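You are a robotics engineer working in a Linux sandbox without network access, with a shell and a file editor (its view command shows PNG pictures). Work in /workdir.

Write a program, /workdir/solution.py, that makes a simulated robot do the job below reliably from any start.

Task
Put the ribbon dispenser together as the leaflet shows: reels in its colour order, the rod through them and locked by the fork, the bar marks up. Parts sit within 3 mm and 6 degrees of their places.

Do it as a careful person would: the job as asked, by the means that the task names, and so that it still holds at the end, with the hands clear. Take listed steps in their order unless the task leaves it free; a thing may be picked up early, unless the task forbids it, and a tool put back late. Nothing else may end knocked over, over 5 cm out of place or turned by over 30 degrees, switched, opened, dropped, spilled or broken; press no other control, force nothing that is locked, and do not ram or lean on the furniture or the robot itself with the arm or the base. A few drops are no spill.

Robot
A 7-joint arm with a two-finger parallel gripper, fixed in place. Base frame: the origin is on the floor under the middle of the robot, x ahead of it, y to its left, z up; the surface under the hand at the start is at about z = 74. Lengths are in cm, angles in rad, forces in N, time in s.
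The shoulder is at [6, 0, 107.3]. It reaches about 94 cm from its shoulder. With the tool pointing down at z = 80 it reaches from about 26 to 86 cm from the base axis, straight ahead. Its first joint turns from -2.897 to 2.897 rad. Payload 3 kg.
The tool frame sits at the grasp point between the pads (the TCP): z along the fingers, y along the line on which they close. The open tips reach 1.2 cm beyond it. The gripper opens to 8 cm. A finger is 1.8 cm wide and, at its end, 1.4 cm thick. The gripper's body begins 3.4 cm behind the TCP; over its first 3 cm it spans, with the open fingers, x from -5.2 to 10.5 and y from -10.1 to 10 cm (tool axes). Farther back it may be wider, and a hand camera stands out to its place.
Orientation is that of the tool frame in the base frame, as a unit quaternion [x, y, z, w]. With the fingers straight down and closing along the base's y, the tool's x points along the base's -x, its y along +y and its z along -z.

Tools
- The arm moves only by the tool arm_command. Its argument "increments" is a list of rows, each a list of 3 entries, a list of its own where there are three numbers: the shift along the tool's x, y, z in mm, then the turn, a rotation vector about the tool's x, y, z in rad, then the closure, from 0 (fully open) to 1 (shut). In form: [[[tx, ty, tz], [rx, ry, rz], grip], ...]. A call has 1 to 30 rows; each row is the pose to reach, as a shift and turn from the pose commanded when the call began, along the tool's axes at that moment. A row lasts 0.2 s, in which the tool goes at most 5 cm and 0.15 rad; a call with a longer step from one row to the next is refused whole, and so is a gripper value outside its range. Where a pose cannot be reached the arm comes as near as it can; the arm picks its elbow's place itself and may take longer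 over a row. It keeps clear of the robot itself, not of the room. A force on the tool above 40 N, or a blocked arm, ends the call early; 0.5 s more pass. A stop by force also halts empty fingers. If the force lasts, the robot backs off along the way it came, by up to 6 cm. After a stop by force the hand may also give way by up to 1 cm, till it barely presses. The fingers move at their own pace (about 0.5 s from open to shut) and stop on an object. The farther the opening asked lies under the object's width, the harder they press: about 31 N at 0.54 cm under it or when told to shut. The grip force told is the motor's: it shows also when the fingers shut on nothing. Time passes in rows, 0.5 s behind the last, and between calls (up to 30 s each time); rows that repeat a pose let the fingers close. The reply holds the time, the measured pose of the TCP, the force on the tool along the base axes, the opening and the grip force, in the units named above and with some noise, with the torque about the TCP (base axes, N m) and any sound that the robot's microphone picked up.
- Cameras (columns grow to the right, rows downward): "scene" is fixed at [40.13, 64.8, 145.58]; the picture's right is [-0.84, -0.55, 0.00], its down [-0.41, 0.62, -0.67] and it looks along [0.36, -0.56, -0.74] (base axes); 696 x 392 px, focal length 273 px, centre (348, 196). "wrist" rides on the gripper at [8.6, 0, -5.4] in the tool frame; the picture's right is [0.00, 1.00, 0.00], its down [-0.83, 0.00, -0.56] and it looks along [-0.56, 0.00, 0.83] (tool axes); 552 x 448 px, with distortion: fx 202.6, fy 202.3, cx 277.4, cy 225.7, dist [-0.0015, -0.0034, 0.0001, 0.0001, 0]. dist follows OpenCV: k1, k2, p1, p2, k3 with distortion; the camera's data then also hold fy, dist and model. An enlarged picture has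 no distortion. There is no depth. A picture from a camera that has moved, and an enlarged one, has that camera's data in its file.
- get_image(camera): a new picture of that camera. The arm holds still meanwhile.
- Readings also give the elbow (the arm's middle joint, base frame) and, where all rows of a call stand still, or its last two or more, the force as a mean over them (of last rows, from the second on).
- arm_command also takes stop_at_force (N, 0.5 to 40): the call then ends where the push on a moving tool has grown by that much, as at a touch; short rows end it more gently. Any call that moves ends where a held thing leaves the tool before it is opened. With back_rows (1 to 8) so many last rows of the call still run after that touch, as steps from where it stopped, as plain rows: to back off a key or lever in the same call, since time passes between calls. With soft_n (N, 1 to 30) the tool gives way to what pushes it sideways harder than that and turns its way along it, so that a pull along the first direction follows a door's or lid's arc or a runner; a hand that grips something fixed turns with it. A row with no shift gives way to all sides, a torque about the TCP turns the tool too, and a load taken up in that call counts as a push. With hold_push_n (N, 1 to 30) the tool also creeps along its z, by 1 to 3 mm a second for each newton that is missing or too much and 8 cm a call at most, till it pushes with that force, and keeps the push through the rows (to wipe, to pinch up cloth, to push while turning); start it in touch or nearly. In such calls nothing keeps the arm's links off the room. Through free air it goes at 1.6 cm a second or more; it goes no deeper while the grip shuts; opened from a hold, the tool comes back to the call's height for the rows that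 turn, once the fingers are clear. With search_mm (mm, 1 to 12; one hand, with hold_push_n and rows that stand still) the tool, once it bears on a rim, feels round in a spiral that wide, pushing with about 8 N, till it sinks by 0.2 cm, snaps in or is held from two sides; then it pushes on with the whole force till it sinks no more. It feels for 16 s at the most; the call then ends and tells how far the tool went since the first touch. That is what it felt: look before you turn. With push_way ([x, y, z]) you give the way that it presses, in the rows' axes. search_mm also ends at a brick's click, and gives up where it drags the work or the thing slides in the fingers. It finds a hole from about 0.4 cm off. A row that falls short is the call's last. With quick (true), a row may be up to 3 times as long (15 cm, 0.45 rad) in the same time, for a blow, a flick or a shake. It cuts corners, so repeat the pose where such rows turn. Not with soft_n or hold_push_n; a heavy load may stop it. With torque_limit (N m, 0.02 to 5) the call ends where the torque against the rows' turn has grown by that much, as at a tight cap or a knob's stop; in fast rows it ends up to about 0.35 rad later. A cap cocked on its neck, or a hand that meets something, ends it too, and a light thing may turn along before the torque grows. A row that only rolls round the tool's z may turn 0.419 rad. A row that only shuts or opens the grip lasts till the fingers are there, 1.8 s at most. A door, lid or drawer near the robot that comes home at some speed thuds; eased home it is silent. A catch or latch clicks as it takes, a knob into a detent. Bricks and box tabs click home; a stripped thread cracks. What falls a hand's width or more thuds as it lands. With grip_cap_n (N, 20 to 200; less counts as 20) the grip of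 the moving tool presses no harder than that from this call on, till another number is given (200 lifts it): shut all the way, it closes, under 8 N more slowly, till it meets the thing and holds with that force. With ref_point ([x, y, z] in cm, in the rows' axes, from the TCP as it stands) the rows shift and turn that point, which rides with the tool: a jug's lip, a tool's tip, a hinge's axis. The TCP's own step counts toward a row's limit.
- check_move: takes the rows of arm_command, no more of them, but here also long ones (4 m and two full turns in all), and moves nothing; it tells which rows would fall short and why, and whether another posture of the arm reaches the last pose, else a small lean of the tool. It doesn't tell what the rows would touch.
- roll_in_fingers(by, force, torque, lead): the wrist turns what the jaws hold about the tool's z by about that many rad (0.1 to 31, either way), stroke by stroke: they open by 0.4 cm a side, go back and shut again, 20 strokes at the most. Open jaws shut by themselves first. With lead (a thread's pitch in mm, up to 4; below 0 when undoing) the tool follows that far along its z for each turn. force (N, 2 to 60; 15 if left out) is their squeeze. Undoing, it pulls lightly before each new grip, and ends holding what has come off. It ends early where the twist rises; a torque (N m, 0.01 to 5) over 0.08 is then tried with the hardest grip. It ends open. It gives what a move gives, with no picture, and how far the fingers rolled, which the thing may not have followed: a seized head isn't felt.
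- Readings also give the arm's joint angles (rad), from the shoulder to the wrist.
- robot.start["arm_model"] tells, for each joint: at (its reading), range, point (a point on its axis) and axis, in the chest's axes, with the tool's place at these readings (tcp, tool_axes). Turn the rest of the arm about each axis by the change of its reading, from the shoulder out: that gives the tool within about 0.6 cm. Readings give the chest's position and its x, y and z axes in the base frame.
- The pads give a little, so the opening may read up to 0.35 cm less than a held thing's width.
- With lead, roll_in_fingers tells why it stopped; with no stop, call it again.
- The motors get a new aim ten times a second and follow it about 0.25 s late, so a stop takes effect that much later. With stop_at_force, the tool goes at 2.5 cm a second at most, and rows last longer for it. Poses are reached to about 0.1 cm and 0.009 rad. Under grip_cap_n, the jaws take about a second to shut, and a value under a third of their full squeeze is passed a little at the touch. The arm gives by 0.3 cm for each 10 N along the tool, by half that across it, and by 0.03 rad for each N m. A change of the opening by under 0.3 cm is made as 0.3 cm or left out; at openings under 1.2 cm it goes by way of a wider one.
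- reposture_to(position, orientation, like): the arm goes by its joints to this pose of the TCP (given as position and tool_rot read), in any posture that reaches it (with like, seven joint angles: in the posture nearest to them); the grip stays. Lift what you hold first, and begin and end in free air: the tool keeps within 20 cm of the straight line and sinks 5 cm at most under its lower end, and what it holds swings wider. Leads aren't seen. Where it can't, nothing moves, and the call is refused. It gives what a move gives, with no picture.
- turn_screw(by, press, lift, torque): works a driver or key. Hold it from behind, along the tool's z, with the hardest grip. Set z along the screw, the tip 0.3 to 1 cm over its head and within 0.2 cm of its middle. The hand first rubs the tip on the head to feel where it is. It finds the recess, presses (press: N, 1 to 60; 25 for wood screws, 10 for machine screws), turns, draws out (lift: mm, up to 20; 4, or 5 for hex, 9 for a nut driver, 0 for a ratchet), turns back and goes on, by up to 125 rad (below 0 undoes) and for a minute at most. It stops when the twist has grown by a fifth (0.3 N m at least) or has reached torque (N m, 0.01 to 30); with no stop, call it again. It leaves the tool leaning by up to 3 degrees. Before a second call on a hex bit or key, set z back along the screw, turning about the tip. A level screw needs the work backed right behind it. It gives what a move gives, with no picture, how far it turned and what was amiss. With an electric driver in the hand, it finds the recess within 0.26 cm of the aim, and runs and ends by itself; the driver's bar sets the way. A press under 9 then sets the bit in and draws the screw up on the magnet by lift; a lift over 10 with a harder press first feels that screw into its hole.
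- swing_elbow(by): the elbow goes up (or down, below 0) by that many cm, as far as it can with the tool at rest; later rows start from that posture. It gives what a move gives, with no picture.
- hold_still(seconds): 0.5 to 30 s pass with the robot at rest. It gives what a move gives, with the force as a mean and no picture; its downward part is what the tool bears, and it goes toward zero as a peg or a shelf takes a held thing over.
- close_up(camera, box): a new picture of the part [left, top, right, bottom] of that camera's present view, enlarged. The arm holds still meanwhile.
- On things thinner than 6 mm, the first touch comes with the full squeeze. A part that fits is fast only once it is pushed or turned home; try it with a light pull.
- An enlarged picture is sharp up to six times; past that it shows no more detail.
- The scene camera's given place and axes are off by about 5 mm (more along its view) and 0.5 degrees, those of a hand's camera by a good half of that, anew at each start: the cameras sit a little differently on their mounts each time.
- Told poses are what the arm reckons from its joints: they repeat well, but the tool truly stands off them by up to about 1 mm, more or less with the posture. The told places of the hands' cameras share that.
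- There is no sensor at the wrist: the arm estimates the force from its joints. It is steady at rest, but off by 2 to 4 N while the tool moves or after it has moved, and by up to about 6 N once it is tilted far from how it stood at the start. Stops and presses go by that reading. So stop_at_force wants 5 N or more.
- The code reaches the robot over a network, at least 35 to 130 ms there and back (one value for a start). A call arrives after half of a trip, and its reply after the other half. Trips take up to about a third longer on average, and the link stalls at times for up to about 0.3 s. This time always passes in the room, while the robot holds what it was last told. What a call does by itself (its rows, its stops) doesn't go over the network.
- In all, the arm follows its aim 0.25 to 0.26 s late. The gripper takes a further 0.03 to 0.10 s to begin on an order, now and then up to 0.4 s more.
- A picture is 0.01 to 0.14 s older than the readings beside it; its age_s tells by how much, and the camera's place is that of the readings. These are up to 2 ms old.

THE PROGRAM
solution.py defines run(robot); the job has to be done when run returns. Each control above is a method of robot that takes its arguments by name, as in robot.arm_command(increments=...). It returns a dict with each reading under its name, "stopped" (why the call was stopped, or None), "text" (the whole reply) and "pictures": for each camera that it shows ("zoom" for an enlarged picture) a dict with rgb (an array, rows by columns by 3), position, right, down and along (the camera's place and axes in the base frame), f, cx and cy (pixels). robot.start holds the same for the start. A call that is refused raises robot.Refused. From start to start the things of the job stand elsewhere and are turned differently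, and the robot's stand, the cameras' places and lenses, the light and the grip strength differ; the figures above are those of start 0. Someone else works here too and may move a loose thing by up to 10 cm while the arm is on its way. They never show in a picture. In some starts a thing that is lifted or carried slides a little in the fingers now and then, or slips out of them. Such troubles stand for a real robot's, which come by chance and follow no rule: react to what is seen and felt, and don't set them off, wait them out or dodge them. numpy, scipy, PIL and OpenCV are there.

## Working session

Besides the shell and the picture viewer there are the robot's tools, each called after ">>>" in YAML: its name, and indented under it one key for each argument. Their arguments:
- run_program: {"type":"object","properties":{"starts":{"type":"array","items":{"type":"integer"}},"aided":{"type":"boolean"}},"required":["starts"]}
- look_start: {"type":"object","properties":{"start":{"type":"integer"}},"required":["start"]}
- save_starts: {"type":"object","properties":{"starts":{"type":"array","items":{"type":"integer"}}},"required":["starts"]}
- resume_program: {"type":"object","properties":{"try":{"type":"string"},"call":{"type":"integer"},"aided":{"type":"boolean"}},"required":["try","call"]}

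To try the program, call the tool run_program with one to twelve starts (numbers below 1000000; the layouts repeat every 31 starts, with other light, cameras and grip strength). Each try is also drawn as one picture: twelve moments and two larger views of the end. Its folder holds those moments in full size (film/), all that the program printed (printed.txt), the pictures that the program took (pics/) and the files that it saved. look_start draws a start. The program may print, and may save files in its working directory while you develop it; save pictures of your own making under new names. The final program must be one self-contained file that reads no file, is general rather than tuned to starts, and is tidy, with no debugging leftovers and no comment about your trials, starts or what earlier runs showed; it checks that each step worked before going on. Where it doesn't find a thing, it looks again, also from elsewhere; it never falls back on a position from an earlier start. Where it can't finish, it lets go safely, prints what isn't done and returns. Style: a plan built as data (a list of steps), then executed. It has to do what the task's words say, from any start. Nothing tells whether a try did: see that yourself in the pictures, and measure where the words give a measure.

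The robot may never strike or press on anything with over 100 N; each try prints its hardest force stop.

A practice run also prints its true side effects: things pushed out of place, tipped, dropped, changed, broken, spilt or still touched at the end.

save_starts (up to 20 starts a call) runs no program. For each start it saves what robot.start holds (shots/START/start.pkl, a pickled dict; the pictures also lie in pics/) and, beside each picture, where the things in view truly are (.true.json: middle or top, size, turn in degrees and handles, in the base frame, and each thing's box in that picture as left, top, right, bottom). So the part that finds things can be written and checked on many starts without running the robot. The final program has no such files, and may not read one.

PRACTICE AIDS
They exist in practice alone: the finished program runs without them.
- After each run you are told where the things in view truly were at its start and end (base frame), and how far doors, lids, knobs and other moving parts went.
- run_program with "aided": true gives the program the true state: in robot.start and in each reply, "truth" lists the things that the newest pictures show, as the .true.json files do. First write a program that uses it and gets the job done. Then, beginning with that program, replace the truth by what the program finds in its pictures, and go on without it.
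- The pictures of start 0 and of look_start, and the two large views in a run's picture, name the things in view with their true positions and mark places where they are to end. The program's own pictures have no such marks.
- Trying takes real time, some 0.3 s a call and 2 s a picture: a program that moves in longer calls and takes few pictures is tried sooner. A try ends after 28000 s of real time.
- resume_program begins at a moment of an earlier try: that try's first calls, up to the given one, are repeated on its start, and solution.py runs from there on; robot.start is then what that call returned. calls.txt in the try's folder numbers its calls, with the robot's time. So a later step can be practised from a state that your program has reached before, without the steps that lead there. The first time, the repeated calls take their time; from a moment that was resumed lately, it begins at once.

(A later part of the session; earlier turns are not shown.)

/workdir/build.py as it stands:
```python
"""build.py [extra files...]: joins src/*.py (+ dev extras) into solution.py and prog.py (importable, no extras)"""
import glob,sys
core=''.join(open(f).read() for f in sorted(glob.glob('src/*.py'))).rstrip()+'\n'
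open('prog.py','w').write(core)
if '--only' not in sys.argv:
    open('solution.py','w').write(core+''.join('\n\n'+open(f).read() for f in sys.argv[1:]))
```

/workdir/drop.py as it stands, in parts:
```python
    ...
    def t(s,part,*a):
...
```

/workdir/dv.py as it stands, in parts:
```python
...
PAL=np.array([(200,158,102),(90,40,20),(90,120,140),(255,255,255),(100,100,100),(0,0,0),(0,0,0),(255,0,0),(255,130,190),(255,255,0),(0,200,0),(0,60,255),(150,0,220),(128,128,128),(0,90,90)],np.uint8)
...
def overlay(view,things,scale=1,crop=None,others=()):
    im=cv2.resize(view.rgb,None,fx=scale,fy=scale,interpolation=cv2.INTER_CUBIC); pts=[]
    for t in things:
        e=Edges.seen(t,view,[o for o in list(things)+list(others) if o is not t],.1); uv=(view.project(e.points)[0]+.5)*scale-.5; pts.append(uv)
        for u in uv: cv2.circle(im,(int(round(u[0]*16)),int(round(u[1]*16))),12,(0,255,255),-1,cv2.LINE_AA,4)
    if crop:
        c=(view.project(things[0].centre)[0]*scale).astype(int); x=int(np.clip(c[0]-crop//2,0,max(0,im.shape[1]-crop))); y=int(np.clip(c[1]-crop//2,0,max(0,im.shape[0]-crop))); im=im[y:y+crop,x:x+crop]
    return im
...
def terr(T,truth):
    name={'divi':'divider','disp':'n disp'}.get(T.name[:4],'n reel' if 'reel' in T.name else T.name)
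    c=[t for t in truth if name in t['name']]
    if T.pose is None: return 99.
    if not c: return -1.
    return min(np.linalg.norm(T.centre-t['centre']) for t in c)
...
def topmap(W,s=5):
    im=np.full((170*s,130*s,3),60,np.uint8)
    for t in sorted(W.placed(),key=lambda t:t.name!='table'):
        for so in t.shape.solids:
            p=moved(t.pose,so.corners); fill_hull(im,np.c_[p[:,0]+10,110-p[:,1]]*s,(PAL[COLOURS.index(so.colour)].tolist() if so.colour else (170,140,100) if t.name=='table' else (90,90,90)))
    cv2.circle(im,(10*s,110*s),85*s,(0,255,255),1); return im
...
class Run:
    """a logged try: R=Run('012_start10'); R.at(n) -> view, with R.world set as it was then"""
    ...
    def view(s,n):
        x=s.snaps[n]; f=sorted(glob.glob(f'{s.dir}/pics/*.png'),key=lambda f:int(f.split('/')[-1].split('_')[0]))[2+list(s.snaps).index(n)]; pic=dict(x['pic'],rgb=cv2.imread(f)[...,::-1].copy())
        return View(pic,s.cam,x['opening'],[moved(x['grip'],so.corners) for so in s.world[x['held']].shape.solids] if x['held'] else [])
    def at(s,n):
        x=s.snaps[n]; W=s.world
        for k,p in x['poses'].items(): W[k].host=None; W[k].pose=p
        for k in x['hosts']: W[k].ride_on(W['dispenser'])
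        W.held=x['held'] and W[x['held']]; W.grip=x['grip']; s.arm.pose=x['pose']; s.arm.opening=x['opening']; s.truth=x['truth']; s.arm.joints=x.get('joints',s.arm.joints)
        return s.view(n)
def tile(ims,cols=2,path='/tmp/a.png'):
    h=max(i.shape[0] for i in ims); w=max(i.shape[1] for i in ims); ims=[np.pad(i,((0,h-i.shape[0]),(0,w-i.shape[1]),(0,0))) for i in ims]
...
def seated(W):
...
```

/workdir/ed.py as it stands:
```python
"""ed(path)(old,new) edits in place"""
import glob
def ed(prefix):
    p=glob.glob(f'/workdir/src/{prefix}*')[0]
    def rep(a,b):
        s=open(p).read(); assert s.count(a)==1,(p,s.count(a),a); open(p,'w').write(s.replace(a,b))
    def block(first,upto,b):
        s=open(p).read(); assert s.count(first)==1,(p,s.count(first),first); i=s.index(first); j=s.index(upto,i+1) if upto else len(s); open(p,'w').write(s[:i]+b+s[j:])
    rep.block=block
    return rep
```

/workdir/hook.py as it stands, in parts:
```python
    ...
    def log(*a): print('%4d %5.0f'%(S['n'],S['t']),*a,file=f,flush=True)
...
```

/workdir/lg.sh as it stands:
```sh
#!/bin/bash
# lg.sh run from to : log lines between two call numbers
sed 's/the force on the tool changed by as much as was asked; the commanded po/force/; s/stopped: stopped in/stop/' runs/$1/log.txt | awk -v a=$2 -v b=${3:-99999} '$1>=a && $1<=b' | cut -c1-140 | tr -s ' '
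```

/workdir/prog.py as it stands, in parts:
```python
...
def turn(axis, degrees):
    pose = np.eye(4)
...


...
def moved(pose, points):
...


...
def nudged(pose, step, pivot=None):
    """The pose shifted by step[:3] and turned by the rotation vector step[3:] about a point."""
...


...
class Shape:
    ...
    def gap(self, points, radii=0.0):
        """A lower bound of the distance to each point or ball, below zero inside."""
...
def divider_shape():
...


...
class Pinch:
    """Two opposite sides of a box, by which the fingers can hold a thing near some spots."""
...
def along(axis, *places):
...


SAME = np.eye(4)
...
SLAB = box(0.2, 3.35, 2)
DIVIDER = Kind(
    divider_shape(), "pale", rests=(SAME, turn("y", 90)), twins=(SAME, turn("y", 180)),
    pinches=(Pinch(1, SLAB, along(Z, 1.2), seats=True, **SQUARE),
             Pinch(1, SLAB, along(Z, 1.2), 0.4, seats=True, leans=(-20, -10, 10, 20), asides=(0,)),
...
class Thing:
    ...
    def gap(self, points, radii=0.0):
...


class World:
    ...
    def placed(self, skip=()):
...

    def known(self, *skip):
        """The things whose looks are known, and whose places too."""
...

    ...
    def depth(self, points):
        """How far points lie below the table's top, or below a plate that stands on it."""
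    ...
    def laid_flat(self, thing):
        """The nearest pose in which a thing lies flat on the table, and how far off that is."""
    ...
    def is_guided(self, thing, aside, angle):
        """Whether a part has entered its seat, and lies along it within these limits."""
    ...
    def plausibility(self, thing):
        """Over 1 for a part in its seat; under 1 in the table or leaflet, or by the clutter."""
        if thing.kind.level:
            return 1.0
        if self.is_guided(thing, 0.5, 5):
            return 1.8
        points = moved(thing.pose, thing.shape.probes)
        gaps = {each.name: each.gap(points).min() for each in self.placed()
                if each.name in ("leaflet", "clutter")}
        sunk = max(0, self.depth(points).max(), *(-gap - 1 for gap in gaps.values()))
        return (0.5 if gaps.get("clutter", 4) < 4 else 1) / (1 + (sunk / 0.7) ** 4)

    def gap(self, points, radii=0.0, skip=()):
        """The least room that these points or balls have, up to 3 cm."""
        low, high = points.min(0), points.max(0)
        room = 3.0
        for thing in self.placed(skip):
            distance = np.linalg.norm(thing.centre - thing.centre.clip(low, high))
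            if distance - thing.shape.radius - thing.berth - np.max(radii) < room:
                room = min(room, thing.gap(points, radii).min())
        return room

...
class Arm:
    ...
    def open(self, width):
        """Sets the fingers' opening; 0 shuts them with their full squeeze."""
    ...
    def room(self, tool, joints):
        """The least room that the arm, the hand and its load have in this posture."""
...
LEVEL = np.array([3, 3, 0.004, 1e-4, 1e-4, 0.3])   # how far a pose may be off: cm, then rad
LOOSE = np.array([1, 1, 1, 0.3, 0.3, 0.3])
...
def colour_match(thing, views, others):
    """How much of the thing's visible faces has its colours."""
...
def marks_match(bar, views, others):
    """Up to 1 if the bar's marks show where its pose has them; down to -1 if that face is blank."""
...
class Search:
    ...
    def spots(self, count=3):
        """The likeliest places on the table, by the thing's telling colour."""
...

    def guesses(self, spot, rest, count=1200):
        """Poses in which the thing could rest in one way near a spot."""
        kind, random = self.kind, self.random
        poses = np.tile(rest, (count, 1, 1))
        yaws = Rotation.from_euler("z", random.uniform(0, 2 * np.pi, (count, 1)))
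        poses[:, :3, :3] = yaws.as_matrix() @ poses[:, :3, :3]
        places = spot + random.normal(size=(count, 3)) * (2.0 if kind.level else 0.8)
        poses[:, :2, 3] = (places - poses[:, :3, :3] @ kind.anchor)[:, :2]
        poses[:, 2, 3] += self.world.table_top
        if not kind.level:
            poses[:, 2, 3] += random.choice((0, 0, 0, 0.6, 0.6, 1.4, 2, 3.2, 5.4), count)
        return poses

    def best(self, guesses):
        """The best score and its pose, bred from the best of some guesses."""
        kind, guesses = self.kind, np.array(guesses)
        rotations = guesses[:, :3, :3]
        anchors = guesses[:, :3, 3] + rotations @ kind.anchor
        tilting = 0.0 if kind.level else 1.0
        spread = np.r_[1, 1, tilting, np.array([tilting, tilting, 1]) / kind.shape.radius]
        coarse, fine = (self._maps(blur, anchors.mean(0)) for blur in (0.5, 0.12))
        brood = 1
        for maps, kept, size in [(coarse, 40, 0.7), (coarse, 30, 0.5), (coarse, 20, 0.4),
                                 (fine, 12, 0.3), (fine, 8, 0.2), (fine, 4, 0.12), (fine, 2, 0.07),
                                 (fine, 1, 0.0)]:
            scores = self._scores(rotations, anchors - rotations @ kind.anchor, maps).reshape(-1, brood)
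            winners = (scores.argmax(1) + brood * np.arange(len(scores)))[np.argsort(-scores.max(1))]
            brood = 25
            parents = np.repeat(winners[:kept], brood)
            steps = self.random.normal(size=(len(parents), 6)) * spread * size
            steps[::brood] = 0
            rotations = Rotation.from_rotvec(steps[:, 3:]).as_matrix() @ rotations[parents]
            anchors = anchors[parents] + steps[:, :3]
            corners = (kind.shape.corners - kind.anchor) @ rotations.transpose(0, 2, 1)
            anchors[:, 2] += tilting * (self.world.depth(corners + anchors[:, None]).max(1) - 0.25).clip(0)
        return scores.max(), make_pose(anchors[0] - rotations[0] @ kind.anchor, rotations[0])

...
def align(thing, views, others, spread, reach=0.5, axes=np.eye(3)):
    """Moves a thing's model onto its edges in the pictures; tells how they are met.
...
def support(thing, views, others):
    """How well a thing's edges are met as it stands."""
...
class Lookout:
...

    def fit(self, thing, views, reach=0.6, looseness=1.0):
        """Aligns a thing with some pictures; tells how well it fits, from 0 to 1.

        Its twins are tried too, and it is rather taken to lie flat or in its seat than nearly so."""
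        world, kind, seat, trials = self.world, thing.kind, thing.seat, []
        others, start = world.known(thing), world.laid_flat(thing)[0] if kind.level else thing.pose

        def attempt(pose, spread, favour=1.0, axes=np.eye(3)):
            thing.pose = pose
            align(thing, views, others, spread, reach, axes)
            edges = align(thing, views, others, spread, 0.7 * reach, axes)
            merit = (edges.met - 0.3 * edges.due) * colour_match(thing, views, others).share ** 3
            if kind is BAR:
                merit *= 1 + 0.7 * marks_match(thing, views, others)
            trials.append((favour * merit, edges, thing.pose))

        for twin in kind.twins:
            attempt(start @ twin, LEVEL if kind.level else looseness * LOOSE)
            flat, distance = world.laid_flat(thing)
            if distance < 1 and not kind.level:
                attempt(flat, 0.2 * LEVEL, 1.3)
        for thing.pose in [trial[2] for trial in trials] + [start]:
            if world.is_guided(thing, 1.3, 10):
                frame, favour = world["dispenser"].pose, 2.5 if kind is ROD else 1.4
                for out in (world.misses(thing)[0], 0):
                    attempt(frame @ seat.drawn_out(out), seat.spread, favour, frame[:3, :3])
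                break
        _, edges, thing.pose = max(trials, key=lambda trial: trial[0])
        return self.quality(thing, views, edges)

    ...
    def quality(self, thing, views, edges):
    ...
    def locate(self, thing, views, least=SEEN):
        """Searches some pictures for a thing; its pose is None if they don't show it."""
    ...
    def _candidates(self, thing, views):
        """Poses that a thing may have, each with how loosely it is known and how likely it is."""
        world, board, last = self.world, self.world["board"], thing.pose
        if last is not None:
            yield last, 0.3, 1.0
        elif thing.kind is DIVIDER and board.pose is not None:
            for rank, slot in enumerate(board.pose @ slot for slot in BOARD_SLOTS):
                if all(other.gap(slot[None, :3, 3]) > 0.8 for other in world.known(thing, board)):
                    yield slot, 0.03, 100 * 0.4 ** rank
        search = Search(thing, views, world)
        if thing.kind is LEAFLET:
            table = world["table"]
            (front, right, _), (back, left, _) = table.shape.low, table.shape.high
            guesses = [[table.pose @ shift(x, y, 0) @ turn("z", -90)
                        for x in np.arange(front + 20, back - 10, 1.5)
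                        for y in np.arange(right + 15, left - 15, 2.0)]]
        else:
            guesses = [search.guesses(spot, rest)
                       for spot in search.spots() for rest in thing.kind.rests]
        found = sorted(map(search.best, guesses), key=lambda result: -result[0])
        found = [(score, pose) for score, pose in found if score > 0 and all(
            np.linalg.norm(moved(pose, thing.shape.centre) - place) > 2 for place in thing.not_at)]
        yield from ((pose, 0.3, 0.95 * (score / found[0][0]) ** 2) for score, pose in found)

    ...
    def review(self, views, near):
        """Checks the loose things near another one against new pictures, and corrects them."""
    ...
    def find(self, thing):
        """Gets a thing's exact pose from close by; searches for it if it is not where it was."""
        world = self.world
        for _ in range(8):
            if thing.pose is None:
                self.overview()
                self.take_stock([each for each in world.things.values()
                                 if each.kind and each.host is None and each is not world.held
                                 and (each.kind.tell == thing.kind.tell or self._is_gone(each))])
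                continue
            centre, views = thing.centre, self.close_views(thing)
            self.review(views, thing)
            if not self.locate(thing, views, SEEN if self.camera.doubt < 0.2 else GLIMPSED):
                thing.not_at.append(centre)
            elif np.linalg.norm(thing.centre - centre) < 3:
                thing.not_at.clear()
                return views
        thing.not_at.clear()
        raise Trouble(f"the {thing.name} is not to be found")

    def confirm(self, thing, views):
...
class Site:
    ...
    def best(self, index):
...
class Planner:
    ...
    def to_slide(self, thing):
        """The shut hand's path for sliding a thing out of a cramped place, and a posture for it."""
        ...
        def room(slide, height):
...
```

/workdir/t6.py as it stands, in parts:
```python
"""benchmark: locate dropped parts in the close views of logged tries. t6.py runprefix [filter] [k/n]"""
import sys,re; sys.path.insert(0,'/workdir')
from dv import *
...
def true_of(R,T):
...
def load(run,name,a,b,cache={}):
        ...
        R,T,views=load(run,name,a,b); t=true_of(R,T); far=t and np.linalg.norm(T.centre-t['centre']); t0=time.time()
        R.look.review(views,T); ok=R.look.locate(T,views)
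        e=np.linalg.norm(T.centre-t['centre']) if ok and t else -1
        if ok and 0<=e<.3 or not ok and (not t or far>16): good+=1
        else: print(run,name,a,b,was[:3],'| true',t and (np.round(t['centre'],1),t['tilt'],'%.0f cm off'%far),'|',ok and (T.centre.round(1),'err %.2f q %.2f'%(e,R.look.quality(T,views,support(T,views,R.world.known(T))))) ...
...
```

```bash
cd /workdir && cat > /tmp/e3.py <<'EOF'
import sys; sys.path.insert(0,'/workdir')
from ed import ed
r=ed('60')
r.block('    def guesses(self, spot, rest','    def best(self','''    def guesses(self, spot, rest, count=1200):
        """Poses in which the thing could rest in one way near a spot; with None, could lean."""
        kind, random = self.kind, self.random
        poses = np.tile(SAME if rest is None else rest, (count, 1, 1))
        turns = random.normal(size=(count, 4)) * (1 if rest is None else (0, 0, 1, 1))
        poses[:, :3, :3] = Rotation.from_quat(turns).as_matrix() @ poses[:, :3, :3]
        places = spot + random.normal(size=(count, 3)) * (2.0 if kind.level else 0.8)
        poses[:, :2, 3] = (places - poses[:, :3, :3] @ kind.anchor)[:, :2]
        poses[:, 2, 3] = self.world.table_top - (poses[:, 2, :3] @ kind.shape.corners.T).min(1)
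        if not kind.level:
            poses[:, 2, 3] += random.choice((0, 0, 0, 0.6, 0.6, 1.4, 2, 3.2, 5.4), count)
        return poses

''')
r=ed('70')
r('''            guesses = [search.guesses(spot, rest)
                       for spot in search.spots() for rest in thing.kind.rests]
''','''            rests = thing.kind.rests + ([] if thing.kind.level else [None])
            guesses = [search.guesses(spot, rest) for spot in search.spots() for rest in rests]
''')
r('''    def fit(self, thing, views, reach=0.6, looseness=1.0):
        """Aligns a thing with some pictures; tells how well it fits, from 0 to 1.

        Its twins are tried too, and it is rather taken to lie flat or in its seat than nearly so."""
''','''    def fit(self, thing, views, reach=0.6, looseness=1.0, shakes=0):
        """Aligns a thing with some pictures; tells how well it fits, from 0 to 1.

        Its twins are tried too, and so many poses near the best. It is rather taken to lie flat
        or in its seat than nearly so."""
''')
r('''        for twin in kind.twins:
            attempt(start @ twin, LEVEL if kind.level else looseness * LOOSE)
            flat, distance = world.laid_flat(thing)
''','''        def best():
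            return max(trials, key=lambda trial: trial[0])

        def starts():
            yield from (start @ twin for twin in kind.twins)
            for step in np.random.default_rng(0).normal(0, 0.6, (shakes, 6)):
                yield best()[2] @ nudged(SAME, step / np.repeat([1, thing.shape.radius], 3))

        for pose in starts():
            attempt(pose, LEVEL if kind.level else looseness * LOOSE)
            flat, distance = world.laid_flat(thing)
''')
r('''        _, edges, thing.pose = max(trials, key=lambda trial: trial[0])
''','''        _, edges, thing.pose = best()
''')
r('''                thing.not_at.clear()
                return views
''','''                thing.not_at.clear()
                if not thing.kind.level:
                    self.fit(thing, views, 0.8, 0.5, shakes=12)
                return views
''')
r=ed('25')
r('''    divider_shape(), "pale", rests=(SAME, turn("y", 90)), twins=(SAME, turn("y", 180)),
''','''    divider_shape(), "pale", rests=(SAME, turn("y", 90), turn("x", 90)),
    twins=(SAME, turn("y", 180)),
''')
r=ed('30')
r('''        return (0.5 if gaps.get("clutter", 4) < 4 else 1) / (1 + (sunk / 0.7) ** 4)
''','''        return np.interp(gaps.get("clutter", 5), (0.5, 1.5, 5), (0, 0.5, 1)) / (1 + (sunk / 0.7) ** 4)
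''')
s=open('/workdir/t6.py').read()
s=s.replace("ok=R.look.locate(T,views)\n","ok=R.look.locate(T,views)\n        if ok: R.look.fit(T,views,.8,.5,shakes=12)\n")
open('/workdir/t6.py','w').write(s)
EOF
python3 /tmp/e3.py && python3 build.py --only && (OMP_NUM_THREADS=1 python3 t6.py 020 . 0/2 > /tmp/b0.txt 2>&1 & OMP_NUM_THREADS=1 python3 t6.py 020 . 1/2 > /tmp/b1.txt 2>&1; wait); cat /tmp/b0.txt /tmp/b1.txt | sed 's/array//g; s/np.float64//g'
```

```text
020_start0 blue reel 407 409 not | true (([82.3, 34.6, 76.5]), 79, '13 cm off') | False 2s
020_start0 blue reel 423 425 fin | true (([82.3, 34.6, 76.5]), 79, '0 cm off') | False 2s
45 of 47
020_start5 rod 458 460 fin | true (([67.1, 40.6, 76.4]), 153, '2 cm off') | (([67.4, 40.7, 75.6]), 'err 0.81 q 0.44') 5s
020_start6 rod 711 713 fin | true (([ 70.2, -13.6,  75.3]), 86, '3 cm off') | (([ 70.2, -14. ,  74.8]), 'err 0.60 q 0.26') 5s
020_start6 rod 719 721 fin | true (([ 70.2, -13.6,  75.3]), 86, '1 cm off') | (([ 70.3, -14. ,  74.8]), 'err 0.61 q 0.23') 5s
020_start6 rod 727 729 fin | true (([ 70.2, -13.6,  75.3]), 86, '1 cm off') | (([ 70.3, -14. ,  74.8]), 'err 0.59 q 0.23') 6s
020_start8 yellow reel 370 372 fin | true (([81.9, 16.7, 76.6]), 28, '0 cm off') | False 2s
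42 of 47
```

```bash
cd /workdir && cat > /tmp/e3.py <<'EOF'
import sys; sys.path.insert(0,'/workdir')
from ed import ed
r=ed('30')
r.block('        """Over 1 for a part in its seat;','    def gap(self, points, radii=0.0, skip','''        """Over 1 for a part in its seat; under 1 in the table or leaflet, or by the clutter.

        Only what rolls is looked for right at the clutter."""
        if thing.kind.level:
            return 1.0
        if self.is_guided(thing, 0.5, 5):
            return 1.8
        points = moved(thing.pose, thing.shape.probes)
        gaps = {each.name: each.gap(points).min() for each in self.placed()
                if each.name in ("leaflet", "clutter")}
        sunk = max(0, self.depth(points).max(), *(-gap - 1 for gap in gaps.values()))
        aloof = np.interp(gaps.get("clutter", 5), (0.7, 1.5, 5), (0.5 * thing.kind.round, 0.5, 1))
        return aloof / (1 + (sunk / 0.7) ** 4)

''')
r=ed('70')
r('''            trials.append((favour * merit, edges, thing.pose))
''','''            trials.append((favour * merit * min(world.plausibility(thing), 1), edges, thing.pose))
''')
EOF
python3 /tmp/e3.py && python3 build.py --only && cat > /tmp/t1.py <<'EOF'
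import sys; sys.path.insert(0,'/workdir')
from t6 import *
for c in [('020_start5','rod',458,460),('020_start6','rod',711,713)]:
    R,T,views=load(*c); t=true_of(R,T); R.look.locate(T,views); R.look.fit(T,views,.8,.5,12); p=T.pose; O=R.world.known(T)
    print(c,t['centre'],'found',T.centre,T.pose[:3,0],'q %.2f'%R.look.quality(T,views,support(T,views,O)))
    rng=np.random.default_rng(0); res=[]
    for k in range(25):
        T.pose=nudged(p,np.r_[np.array(t['centre'])-moved(p,T.shape.centre),rng.normal(size=3)*.5/T.shape.radius],moved(p,T.shape.centre))
        e=align(T,views,O,LOOSE*.5,.6); e=align(T,views,O,LOOSE*.5,.4); res.append((e.met-.3*e.due,R.look.quality(T,views,e),T.centre,T.pose[:3,0],colour_match(T,views,O).share))
    T.pose=p; e=support(T,views,O); print('   merit now %.1f'%(e.met-.3*e.due), 'col %.2f'%colour_match(T,views,O).share)
    for r in sorted(res,key=lambda r:-r[0])[:2]: print('   %.1f q%.2f'%r[:2],r[2],r[3],'%.2f'%r[4])
EOF
python3 /tmp/t1.py
```

```text
('020_start5', 'rod', 458, 460) [67.1, 40.6, 76.4] found [67.166 40.695 76.162] [ 0.455 -0.889 -0.051] q 0.44
   merit now 14.1 col 0.99
   15.9 q0.50 [67.168 40.694 76.157] [ 0.456 -0.889 -0.051] 0.99
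   15.9 q0.50 [67.17  40.688 76.156] [ 0.456 -0.889 -0.051] 0.99
('020_start6', 'rod', 711, 713) [70.2, -13.6, 75.3] found [ 70.282 -13.6    75.132] [-0.292 -0.955  0.052] q 0.38
   merit now 12.9 col 0.99
   16.6 q0.50 [ 70.286 -13.585  75.137] [-0.292 -0.955  0.055] 0.99
   16.4 q0.50 [ 70.28  -13.59   75.138] [-0.292 -0.955  0.054] 0.99
```

```bash
cd /workdir && cat > t7.py <<'EOF'
"""regression: redo logged finds. t7.py runglob every k/n"""
import sys,re; sys.path.insert(0,'/workdir')
from t6 import *
cs=[]
for d in sorted(glob.glob(f'/workdir/runs/{sys.argv[1]}*')):
    for line in open(d+'/log.txt'):
        if (m:=re.search(r'find (.*?) \[.*err\[(.*?)\].*\[(\d+), (\d+)\]$',line.rstrip())) and 'disp' not in m[1]:
            e=np.array(m[2].split(),float)
            if np.linalg.norm(e)<.5: cs.append((d.split('/')[-1],m[1],int(m[3]),int(m[4]),e))
cs=cs[::int(sys.argv[2])]; k,n=map(int,sys.argv[3].split('/')); cs=cs[k*len(cs)//n:(k+1)*len(cs)//n]; res={}
for run,name,a,b,e0 in cs:
    R,T,views=load(run,name,a,b); R.look.review(views,T); ok=R.look.locate(T,views); t0=time.time()
    if ok: e1=terr(T,R.truth); R.look.fit(T,views,.8,.5,shakes=12)
    e=terr(T,R.truth); res.setdefault(name.split()[-1] if 'reel' in name else name[:3],[]).append((np.linalg.norm(e0),e1,min(e,1),time.time()-t0))
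    if e>np.linalg.norm(e0)+.08: print(run,name,a,b,'was %.2f, unshaken %.2f now %.2f'%(np.linalg.norm(e0),e1,e),flush=True)
for k,v in res.items(): print(k,len(v),np.mean(v,0))
EOF
(OMP_NUM_THREADS=1 python3 t7.py 019 4 0/2 > /tmp/b0.txt 2>&1 & OMP_NUM_THREADS=1 python3 t7.py 019 4 1/2 > /tmp/b1.txt 2>&1; wait); cat /tmp/b0.txt /tmp/b1.txt; grep -B6 -A3 "above 40\|40 N\|more than 40\|limit" runs/020_start6/log.txt | sed 's/the force on the tool changed by as much as was asked; the commanded po/force/' | cut -c1-170 | tr -s ' ' | head -40
```

```text
div 15 [0.07  0.071 0.072 1.264]
reel 26 [0.088 0.088 0.088 1.368]
rod 5 [0.23  0.23  0.234 1.056]
for 6 [0.111 0.109 0.111 1.879]
bar 4 [0.059 0.058 0.058 2.337]
reel 23 [0.129 0.13  0.13  1.268]
for 4 [0.165 0.164 0.152 1.585]
div 25 [0.085 0.085 0.085 1.551]
rod 2 [0.131 0.132 0.124 1.059]
bar 3 [0.121 0.124 0.124 2.167]
 81 171 stopped: stopped in row 14: force [77.54, -4.58, 75.63] [-1.3, 0.8, 1.5]
 83 175 INSTALL divider 2
 88 181 find divider 2 [75.72 -4.83 74.19] err[ 0.02 -0.03 -0.01] q0.67(e0.83)/1 [86, 88]
 88 181 _slide
 91 188 confirm [75.72 -4.83 74.19] err[ 0.02 -0.03 -0.01] q0.67(e0.86)
 92 192 stopped: stopped in row 15: force [75.66, -5.2, 75.63] [0.6, 0.5, 0.8]
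 93 194 stopped: stopped in row 7: the force on the tool passed its limit at 40 N (the readings are from af [77.37, -5.01, 75.63] [0.2, 0.1, 0.3]
 94 196 INSTALL divider 2
 99 202 find divider 2 [77.49 -4.66 74.19] err[-0.01 -0.06 -0.01] q0.63(e0.81)/1 [97, 99]
 99 202 _slide
--
 160 322 stopped: stopped in row 14: force [77.43, -3.44, 75.66] [-0.9, -1.4, 0.3]
 162 326 INSTALL divider 2
 167 332 find divider 2 [76.26 -4.61 74.19] err[-0.04 -0.01 -0.01] q0.62(e0.80)/1 [165, 167]
 167 332 _slide
 170 339 confirm [76.26 -4.61 74.19] err[-0.04 -0.01 -0.01] q0.68(e0.87)
 171 343 stopped: stopped in row 15: force [76.25, -4.88, 75.69] [1.5, 0.1, 1.5]
 172 344 stopped: stopped in row 1: the force on the tool passed its limit at 40 N (the readings are from af [76.23, -4.88, 75.67] [0.2, -0.2, -1.2]
 173 346 INSTALL divider 2
 178 352 find divider 2 [76.33 -4.62 74.19] err[ 0.03 -0.02 -0.01] q0.63(e0.80)/1 [176, 178]
 178 352 _slide
```

```bash
cd /workdir && ./lg.sh 020_start6 70 290 | grep -v "confirm\|INSTALL\|stop row" | head -50;  cat > /tmp/t1.py <<'EOF'
import sys; sys.path.insert(0,'/workdir')
from dv import *
R=Run('020_start6'); W=R.world; seated(W); ims=[]
v=R.at(91); ims.append(overlay(R.view(88),[W['divider 2']],1.3)); m=topmap(W,5); ims.append(m[300:800,200:650])
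tile(ims)
EOF
python3 /tmp/t1.py
```

```text
 77 160 find divider 2 [77.6 -4.22 74.19] err[-0. -0.02 -0.01] q0.64(e0.81)/1 [74, 77]
 77 160 _slide
 88 181 find divider 2 [75.72 -4.83 74.19] err[ 0.02 -0.03 -0.01] q0.67(e0.83)/1 [86, 88]
 88 181 _slide
 99 202 find divider 2 [77.49 -4.66 74.19] err[-0.01 -0.06 -0.01] q0.63(e0.81)/1 [97, 99]
 99 202 _slide
 110 223 find divider 2 [75.7 -4.95 74.19] err[-0. -0.05 -0.01] q0.61(e0.79)/1 [108, 110]
 110 223 _slide
 121 244 find divider 2 [77.69 -4.92 74.19] err[-0.01 -0.02 -0.01] q0.63(e0.80)/1 [119, 121]
 121 244 _slide
 132 265 find divider 2 [75.6 -4.95 74.19] err[-0. -0.05 -0.01] q0.65(e0.82)/1 [130, 132]
 132 265 _slide
 143 286 find divider 2 [77.52 -4.96 74.19] err[ 0.02 0.04 -0.01] q0.61(e0.79)/1 [141, 143]
 143 286 _slide
 155 309 find divider 2 [77.49 -3.07 74.19] err[-0.01 0.03 -0.01] q0.63(e0.81)/1 [152, 155]
 155 309 _slide
 167 332 find divider 2 [76.26 -4.61 74.19] err[-0.04 -0.01 -0.01] q0.62(e0.80)/1 [165, 167]
 167 332 _slide
 178 352 find divider 2 [76.33 -4.62 74.19] err[ 0.03 -0.02 -0.01] q0.63(e0.80)/1 [176, 178]
 178 352 _slide
 190 375 find divider 2 [77.58 -3.13 74.19] err[-0.02 -0.03 -0.01] q0.63(e0.81)/1 [187, 190]
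 190 375 _slide
 202 399 find divider 2 [76.08 -4.44 74.19] err[-0.02 -0.04 -0.01] q0.62(e0.80)/1 [200, 202]
 202 399 _slide
 214 422 find divider 2 [77.58 -3.1 74.19] err[-0.02 0. -0.01] q0.65(e0.82)/1 [211, 214]
 214 422 _slide
 226 445 find divider 2 [76.3 -4.53 74.19] err[ 0. -0.03 -0.01] q0.61(e0.79)/1 [224, 226]
 226 445 _slide
 238 469 find divider 2 [77.52 -3.07 74.19] err[ 0.02 0.03 -0.01] q0.63(e0.81)/1 [235, 238]
 238 469 _slide
 250 492 find divider 2 [76.18 -4.58 74.19] err[-0.02 0.02 -0.01] q0.62(e0.80)/1 [248, 250]
 250 492 _slide
 262 516 find divider 2 [77.42 -3.05 74.19] err[ 0.02 -0.05 -0.01] q0.61(e0.79)/1 [259, 262]
 262 516 _slide
 274 539 find divider 2 [76.09 -4.56 74.19] err[-0.01 0.04 -0.01] q0.61(e0.79)/1 [272, 274]
 274 539 _slide
 280 554 make_room
 285 560 find divider 1 [64.7 1.03 77.43] err[0. 0.03 0.03] q0.63(e0.81)/1 [283, 285]
 285 560 misses [0.04 0.04 0.1 ] [-0.03 -0.02 0.04]
 290 568 find divider 2 [77.61 -3.25 74.19] err[ 0.01 0.05 -0.01] q1.42(e0.89)/1 [287, 290]
 290 568 _slide
```

View /tmp/a.png

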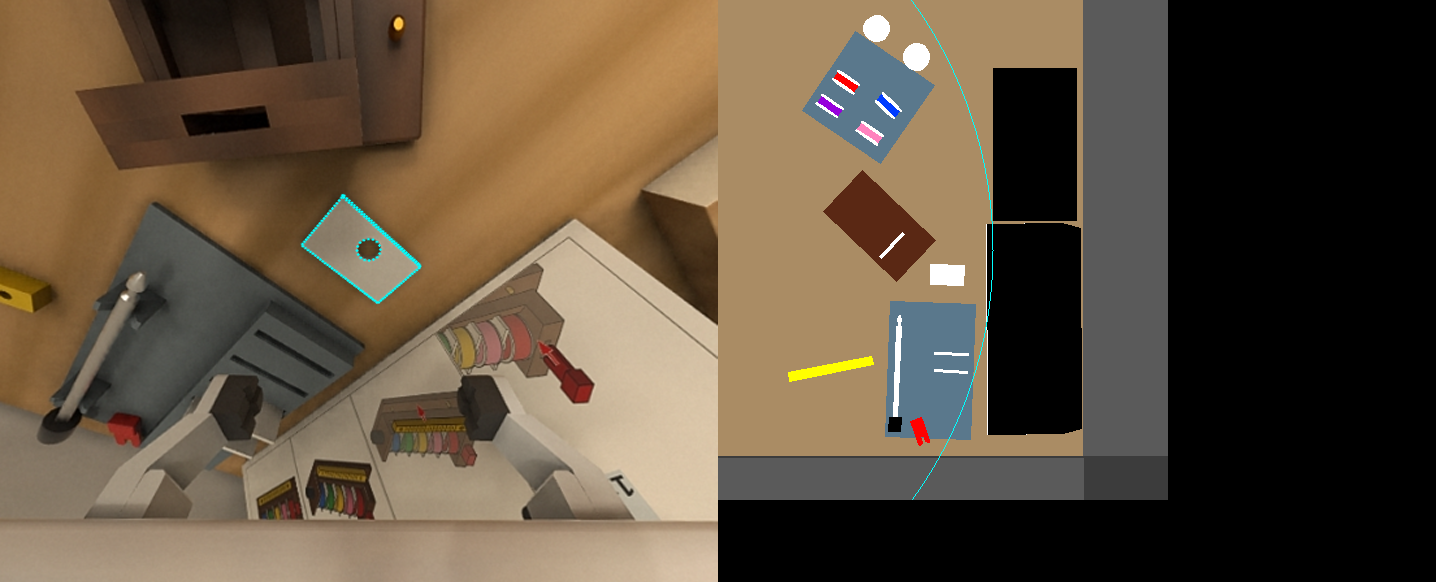

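```bash
cd /workdir && cat > /tmp/e3.py <<'EOF'
import sys; sys.path.insert(0,'/workdir')
from ed import ed
r=ed('25')
r('''             Pinch(0, SLAB, [(0, y, z)''','''             Pinch(2, SLAB, along(Y, -2.4, 0, 2.4), 0.6),
             Pinch(0, SLAB, [(0, y, z)''')
r=ed('30')
r('''        self.not_by = []      # poses of the tool at which it could not be taken
''','''        self.not_by = []      # poses of the tool at which it could not be taken
        self.slid_from = []   # places where there was no way to take it
''')
r=ed('80')
r('''            return (0.04 * np.linalg.norm(slide) - min(room(slide, 0.75), 2.5)
                    - 0.15 * min(world["walls"].gap(points + slide).min(), 12))
''','''            tall = [each for each in world.placed() if each.name in ("walls", "leaflet", "clutter")]
            return (0.04 * np.linalg.norm(slide) - min(room(slide, 0.75), 2.5)
                    - 0.15 * min(12, *(each.gap(points + slide).min() for each in tall))
                    + 0.2 * sum(max(0, 6 - np.linalg.norm(centre + slide - place))
                                for place in thing.slid_from))
''')
r=ed('90')
r('''        (hover, start, end), joints = self.planner.to_slide(thing)
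''','''        (hover, start, end), joints = self.planner.to_slide(thing)
        thing.slid_from.append(thing.centre)
''')
EOF
python3 /tmp/e3.py && python3 build.py --only && for f in runs/020_*/log.txt; do echo -n "$(basename $(dirname $f)): "; grep -o "INSTALL .*\|CENTRE .*" $f | sort | uniq -c | awk '$1>5{printf "%s%s%s x%d, ",$3,$4,($2=="CENTRE"?"(c)":""),$1}'; echo; done; grep -h "!!" runs/020_start{0,2,4,6,7,8,9,10,18}/log.txt | cut -c12- | sed 's/divider [0-9]/divider/; s/[a-z]* reel/reel/' | sort | uniq -c | sort -rn
```

```text
020_start0: bar x10, pinkreel x6, 
020_start1: divider1 x6, divider3 x8, divider4 x60, 
020_start10: divider2 x9, 
020_start18: 
020_start2: yellowreel x6, 
020_start3: divider2 x7, divider4 x60, 
020_start4: 
020_start5: divider2 x6, rod x36, 
020_start6: divider2 x32, rod x7, 
020_start7: rod x6, 
020_start8: bar x8, pinkreel x6, rod x6, 
020_start9: 
     65 !! install dropped
      3 !! _insert the reel has slid in the fingers
      2 !! confirm the rod is no longer where it was
      2 !! _insert the divider has slipped out of the fingers
      1 !! install the rod has slipped out of the fingers
      1 !! install the divider has slipped out of the fingers
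      1 !! check_grip the rod doesn't lie in the hand as it should
      1 !! _take the rod has slipped out of the fingers
      1 !! _take the fingers didn't close on the reel
      1 !! _take the divider has slipped out of the fingers
      1 !! _inspect the dispenser is no longer where it was
      1 !! _insert the bar has slipped out of the fingers
```

```bash
cd /workdir && n=$(grep "DROPPED bar" runs/020_start0/log.txt | awk '{print $1}'); ./lg.sh 020_start0 $n | grep -v "confirm\|INSTALL\|stop row\|disp \|CENTRE\|reel" | head -36; echo; n=$(grep "DROPPED divider 2" runs/020_start10/log.txt | awk '{print $1}'); ./lg.sh 020_start10 $n | grep -v "confirm\|INSTALL\|stop row\|disp " | head -30; echo; grep -B8 "_inspect the disp" runs/020_start0/log.txt | cut -c1-140 | tr -s ' '; grep -h -B1 -A3 "c2\.[0-9] \|c3\.[0-9] " runs/020_*/log.txt | grep "take\|took\|!!" | cut -c12-100 | tr -s ' ' | paste -s -d' ' | fold -w 200
```

```text
 619 1109 DROPPED bar [56.33 -4.74 84.34]
 619 1109 !! install dropped
 624 1116 find bar [56.28 -5.36 74.67] err[-0.02 0.04 -0.03] q0.56(e0.75)/1 [622, 624]
 624 1116 take w1.80 c0.0 -0/-0 r0.90
 631 1131 took 1.71
 631 1131 insert -0/0 r0.18
 634 1135 !! _insert the bar has slipped out of the fingers
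 644 1156 find bar [33.73 7.37 74.87] err[ 0.03 -0.03 -0.03] q0.62(e0.79)/2 [641, 644]
 644 1156 take w1.40 c0.5 30/0 r0.16
 651 1170 took 1.36
 651 1170 set down -60/-0 r0.45 [ 43.79 -12.28 82.38]
 664 1193 find bar [ 44.19 -11.92 82.47] err[-0.01 -0.02 -0.03] q0.56(e0.75)/1 [662, 664]
 664 1193 take w1.80 c0.7 40/-0 r0.90
 671 1208 took 1.77
 671 1208 set down -50/0 r0.13 [47.61 -6.4 75.56]
 681 1224 find bar [ 44.46 -11.92 74.67] q0.54(e0.73)/1 [679, 681]
 681 1224 take w1.80 c0.7 -50/-0 r0.13
 688 1239 took 1.77
 688 1239 set down 40/0 r0.45 [ 45.32 -11.91 88.83]
 699 1264 find bar [ 44.41 -11.83 82.47] err[ 0.01 -0.03 -0.03] q0.55(e0.74)/1 [697, 699]
 699 1264 take w1.80 c0.7 40/0 r0.90
 706 1279 took 1.77
 706 1279 set down -50/0 r0.13 [49.94 -8.72 75.56]
 715 1297 find bar [ 44.54 -11.9 74.67] err[ 0.04 0. -0.03] q0.43(e0.66)/1 [713, 715]
 715 1297 take w1.80 c0.7 -50/0 r0.13
 723 1313 took 1.77
 723 1313 set down 40/0 r0.45 [ 43.54 -11.91 88.83]
 735 1334 find bar [ 44.39 -11.94 82.47] err[-0.01 -0.04 -0.03] q0.67(e0.82)/1 [733, 735]
 735 1334 take w1.80 c0.7 40/0 r0.90
 744 1354 took 1.74
 744 1354 set down -50/0 r0.13 [ 49.94 -15.09 75.56]
 755 1374 find bar [ 44.52 -11.98 74.67] err[ 0.02 0.02 -0.03] q0.42(e0.65)/1 [753, 755]
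 755 1374 take w1.80 c0.0 -0/0 r0.90
 762 1386 took 1.71
 762 1386 insert -0/0 r0.18
 765 1390 grip [-0.04 -0.01 -0.02] [ 0. 0.2 -0.2] q0.68(e0.84) [-0.03 -0.03 -0.05]

 57 122 DROPPED divider 2 [65.97 44.83 85.13]
 57 122 !! install dropped
 61 126 find divider 2 [67.29 43.18 76.2 ] err[-0.01 -0.02 0. ] q0.66(e0.82)/1 [59, 61]
 61 126 take w6.70 c2.1 1/1 r0.17
 68 145 took 6.58
 68 145 set down 0/0 r0.29 [50.81 10.72 75.48]
 77 160 find divider 2 [50.92 10.91 74.19] err[ 0.02 0.01 -0.01] q0.56(e0.77)/2 [75, 77]
 77 160 take w6.70 c2.8 30/-0 r0.11
 86 177 took 6.57
 86 177 set down -60/0 r0.37 [51.56 12.02 76.81]
 100 199 find divider 2 [50.89 10.86 75.99] err[-0.01 0.06 -0.01] q0.51(e0.74)/1 [98, 100]
 100 199 take w6.70 c0.0 0/0 r0.65
 107 212 took 6.68
 107 212 insert 0/-0 r0.45
 108 214 stopped: the held thing left the tool; the commanded pose is now the measured one [42.73, 29.74, 84.72] [-0.8, 0.2, 0.9]
 109 215 !! _insert the divider 2 has slipped out of the fingers
 114 221 find divider 2 [43.69 29.83 74.19] err[-0.01 0.03 -0.01] q0.64(e0.80)/1 [112, 114]
 114 221 take w6.70 c1.0 -0/-0 r0.11
 121 240 took 6.58
 121 240 set down 0/0 r0.11 [50.08 11.26 75.3 ]
 129 254 find divider 2 [50.98 10.81 74.19] err[ 0.08 0.01 -0.01] q0.68(e0.86)/2 [127, 129]
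 129 254 take w6.70 c1.0 0/-0 r0.11
 136 270 took 6.58
 136 270 set down 0/0 r0.11 [50.86 11.71 75.3 ]
 144 284 find divider 2 [51. 10.82 74.19] err[ 0. 0.02 -0.01] q0.53(e0.75)/1 [142, 144]
 144 284 take w6.70 c2.8 -50/-0 r0.11
 151 297 took 6.57
 151 297 set down 40/-0 r0.45 [49.68 11.5 77.33]
 165 321 find divider 2 [51. 10.75 75.99] err[-0. 0.05 -0.01] q0.61(e0.81)/1 [163, 165]
 165 321 take w6.70 c0.0 0/0 r0.65

 25 70 take w6.70 c0.0 0/1 r0.65
 28 76 confirm [75.71 -3.01 76.81] err[ 0.01 -0.01 0.01] q0.68(e0.86)
 32 85 took 6.63
 34 87 DROPPED divider 1 [74.51 -0.01 82.87]
 34 87 !! install dropped
 34 87 INSTALL divider 1
 38 92 not located dispenser q0.02(e0.18)/2 in [36, 38]
 42 100 find divider 1 [73.83 3.49 74.17] err[ 0.03 -0.01 -0.03] q0.54(e0.77)/2 [40, 42]
 42 100 !! _inspect the dispenser is no longer where it was
 take w6.70 c2.8 -50/-0 r0.11  took 6.54  take w6.70 c2.8 -50/-0 r0.11  took 6.56  take w6.70 c2.1 -1/-1 r0.27  took 6.56  take w6.70 c2.8 -50/-0 r0.11  took 6.56  take w6.70 c2.8 -50/0 r0.11  took 6.
56  take w6.70 c2.5 32/0 r0.18 !! confirm the divider 4 is no longer where it was  take w6.70 c2.1 1/1 r0.17  took 6.58  take w6.70 c2.8 30/-0 r0.11  took 6.57  take w6.70 c2.8 -50/-0 r0.11  took 6.57
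  take w6.70 c2.8 -50/0 r0.11  took 6.57  take w6.70 c2.8 -50/0 r0.11  took 6.54  take w6.70 c2.8 -50/-0 r0.11  took 6.54  take w6.70 c2.8 -31/0 r0.16  took 6.54  take w6.70 c2.8 -50/-0 r0.11  took 6.
54  take w6.70 c2.8 -50/0 r0.11  took 6.56  take w6.70 c2.8 -50/0 r0.11  took 6.54  take w6.70 c2.8 -30/-0 r0.08  took 6.53  take w6.70 c2.8 30/-0 r0.11  took 6.53  take w6.70 c2.1 1/0 r0.21 !! _take 
the divider 4 has slipped out of the fingers  take w6.70 c2.8 30/-0 r0.10  took 6.54  take w6.70 c2.8 30/0 r0.11  took 6.55
```

```bash
cd /workdir && cat > /tmp/e3.py <<'EOF'
import sys; sys.path.insert(0,'/workdir')
from ed import ed
r=ed('70')
r('''                merit *= 1 + 0.7 * marks_match(thing, views, others)
''','''                unturned = thing.pose[:3, 2] @ start[:3, 2]
                merit *= 1 + 0.7 * marks_match(thing, views, others) + 0.03 * unturned
''')
EOF
python3 /tmp/e3.py && python3 build.py --only && cat > /tmp/t1.py <<'EOF'
import sys; sys.path.insert(0,'/workdir')
from dv import *
R=Run('020_start0'); W=R.world; seated(W); ims=[]
R.at(38); D=W['dispenser']
for n in (36,38):
    v=R.view(n); ims+=[overlay(v,[D],1.0),PAL[v.labels]]; print(colour_match(D,[v],W.known(D)))
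tile(ims)
EOF
python3 /tmp/t1.py; grep -c "not located dispenser" runs/01[69]_*/log.txt runs/020_*/log.txt | grep -v ":0"
```

```text
Support(met=np.float64(13.429750448770035), due=np.float64(13.429750448770035))
Support(met=np.float64(56.270269973452315), due=np.float64(154.29550049555684))
runs/020_start0/log.txt:1
```

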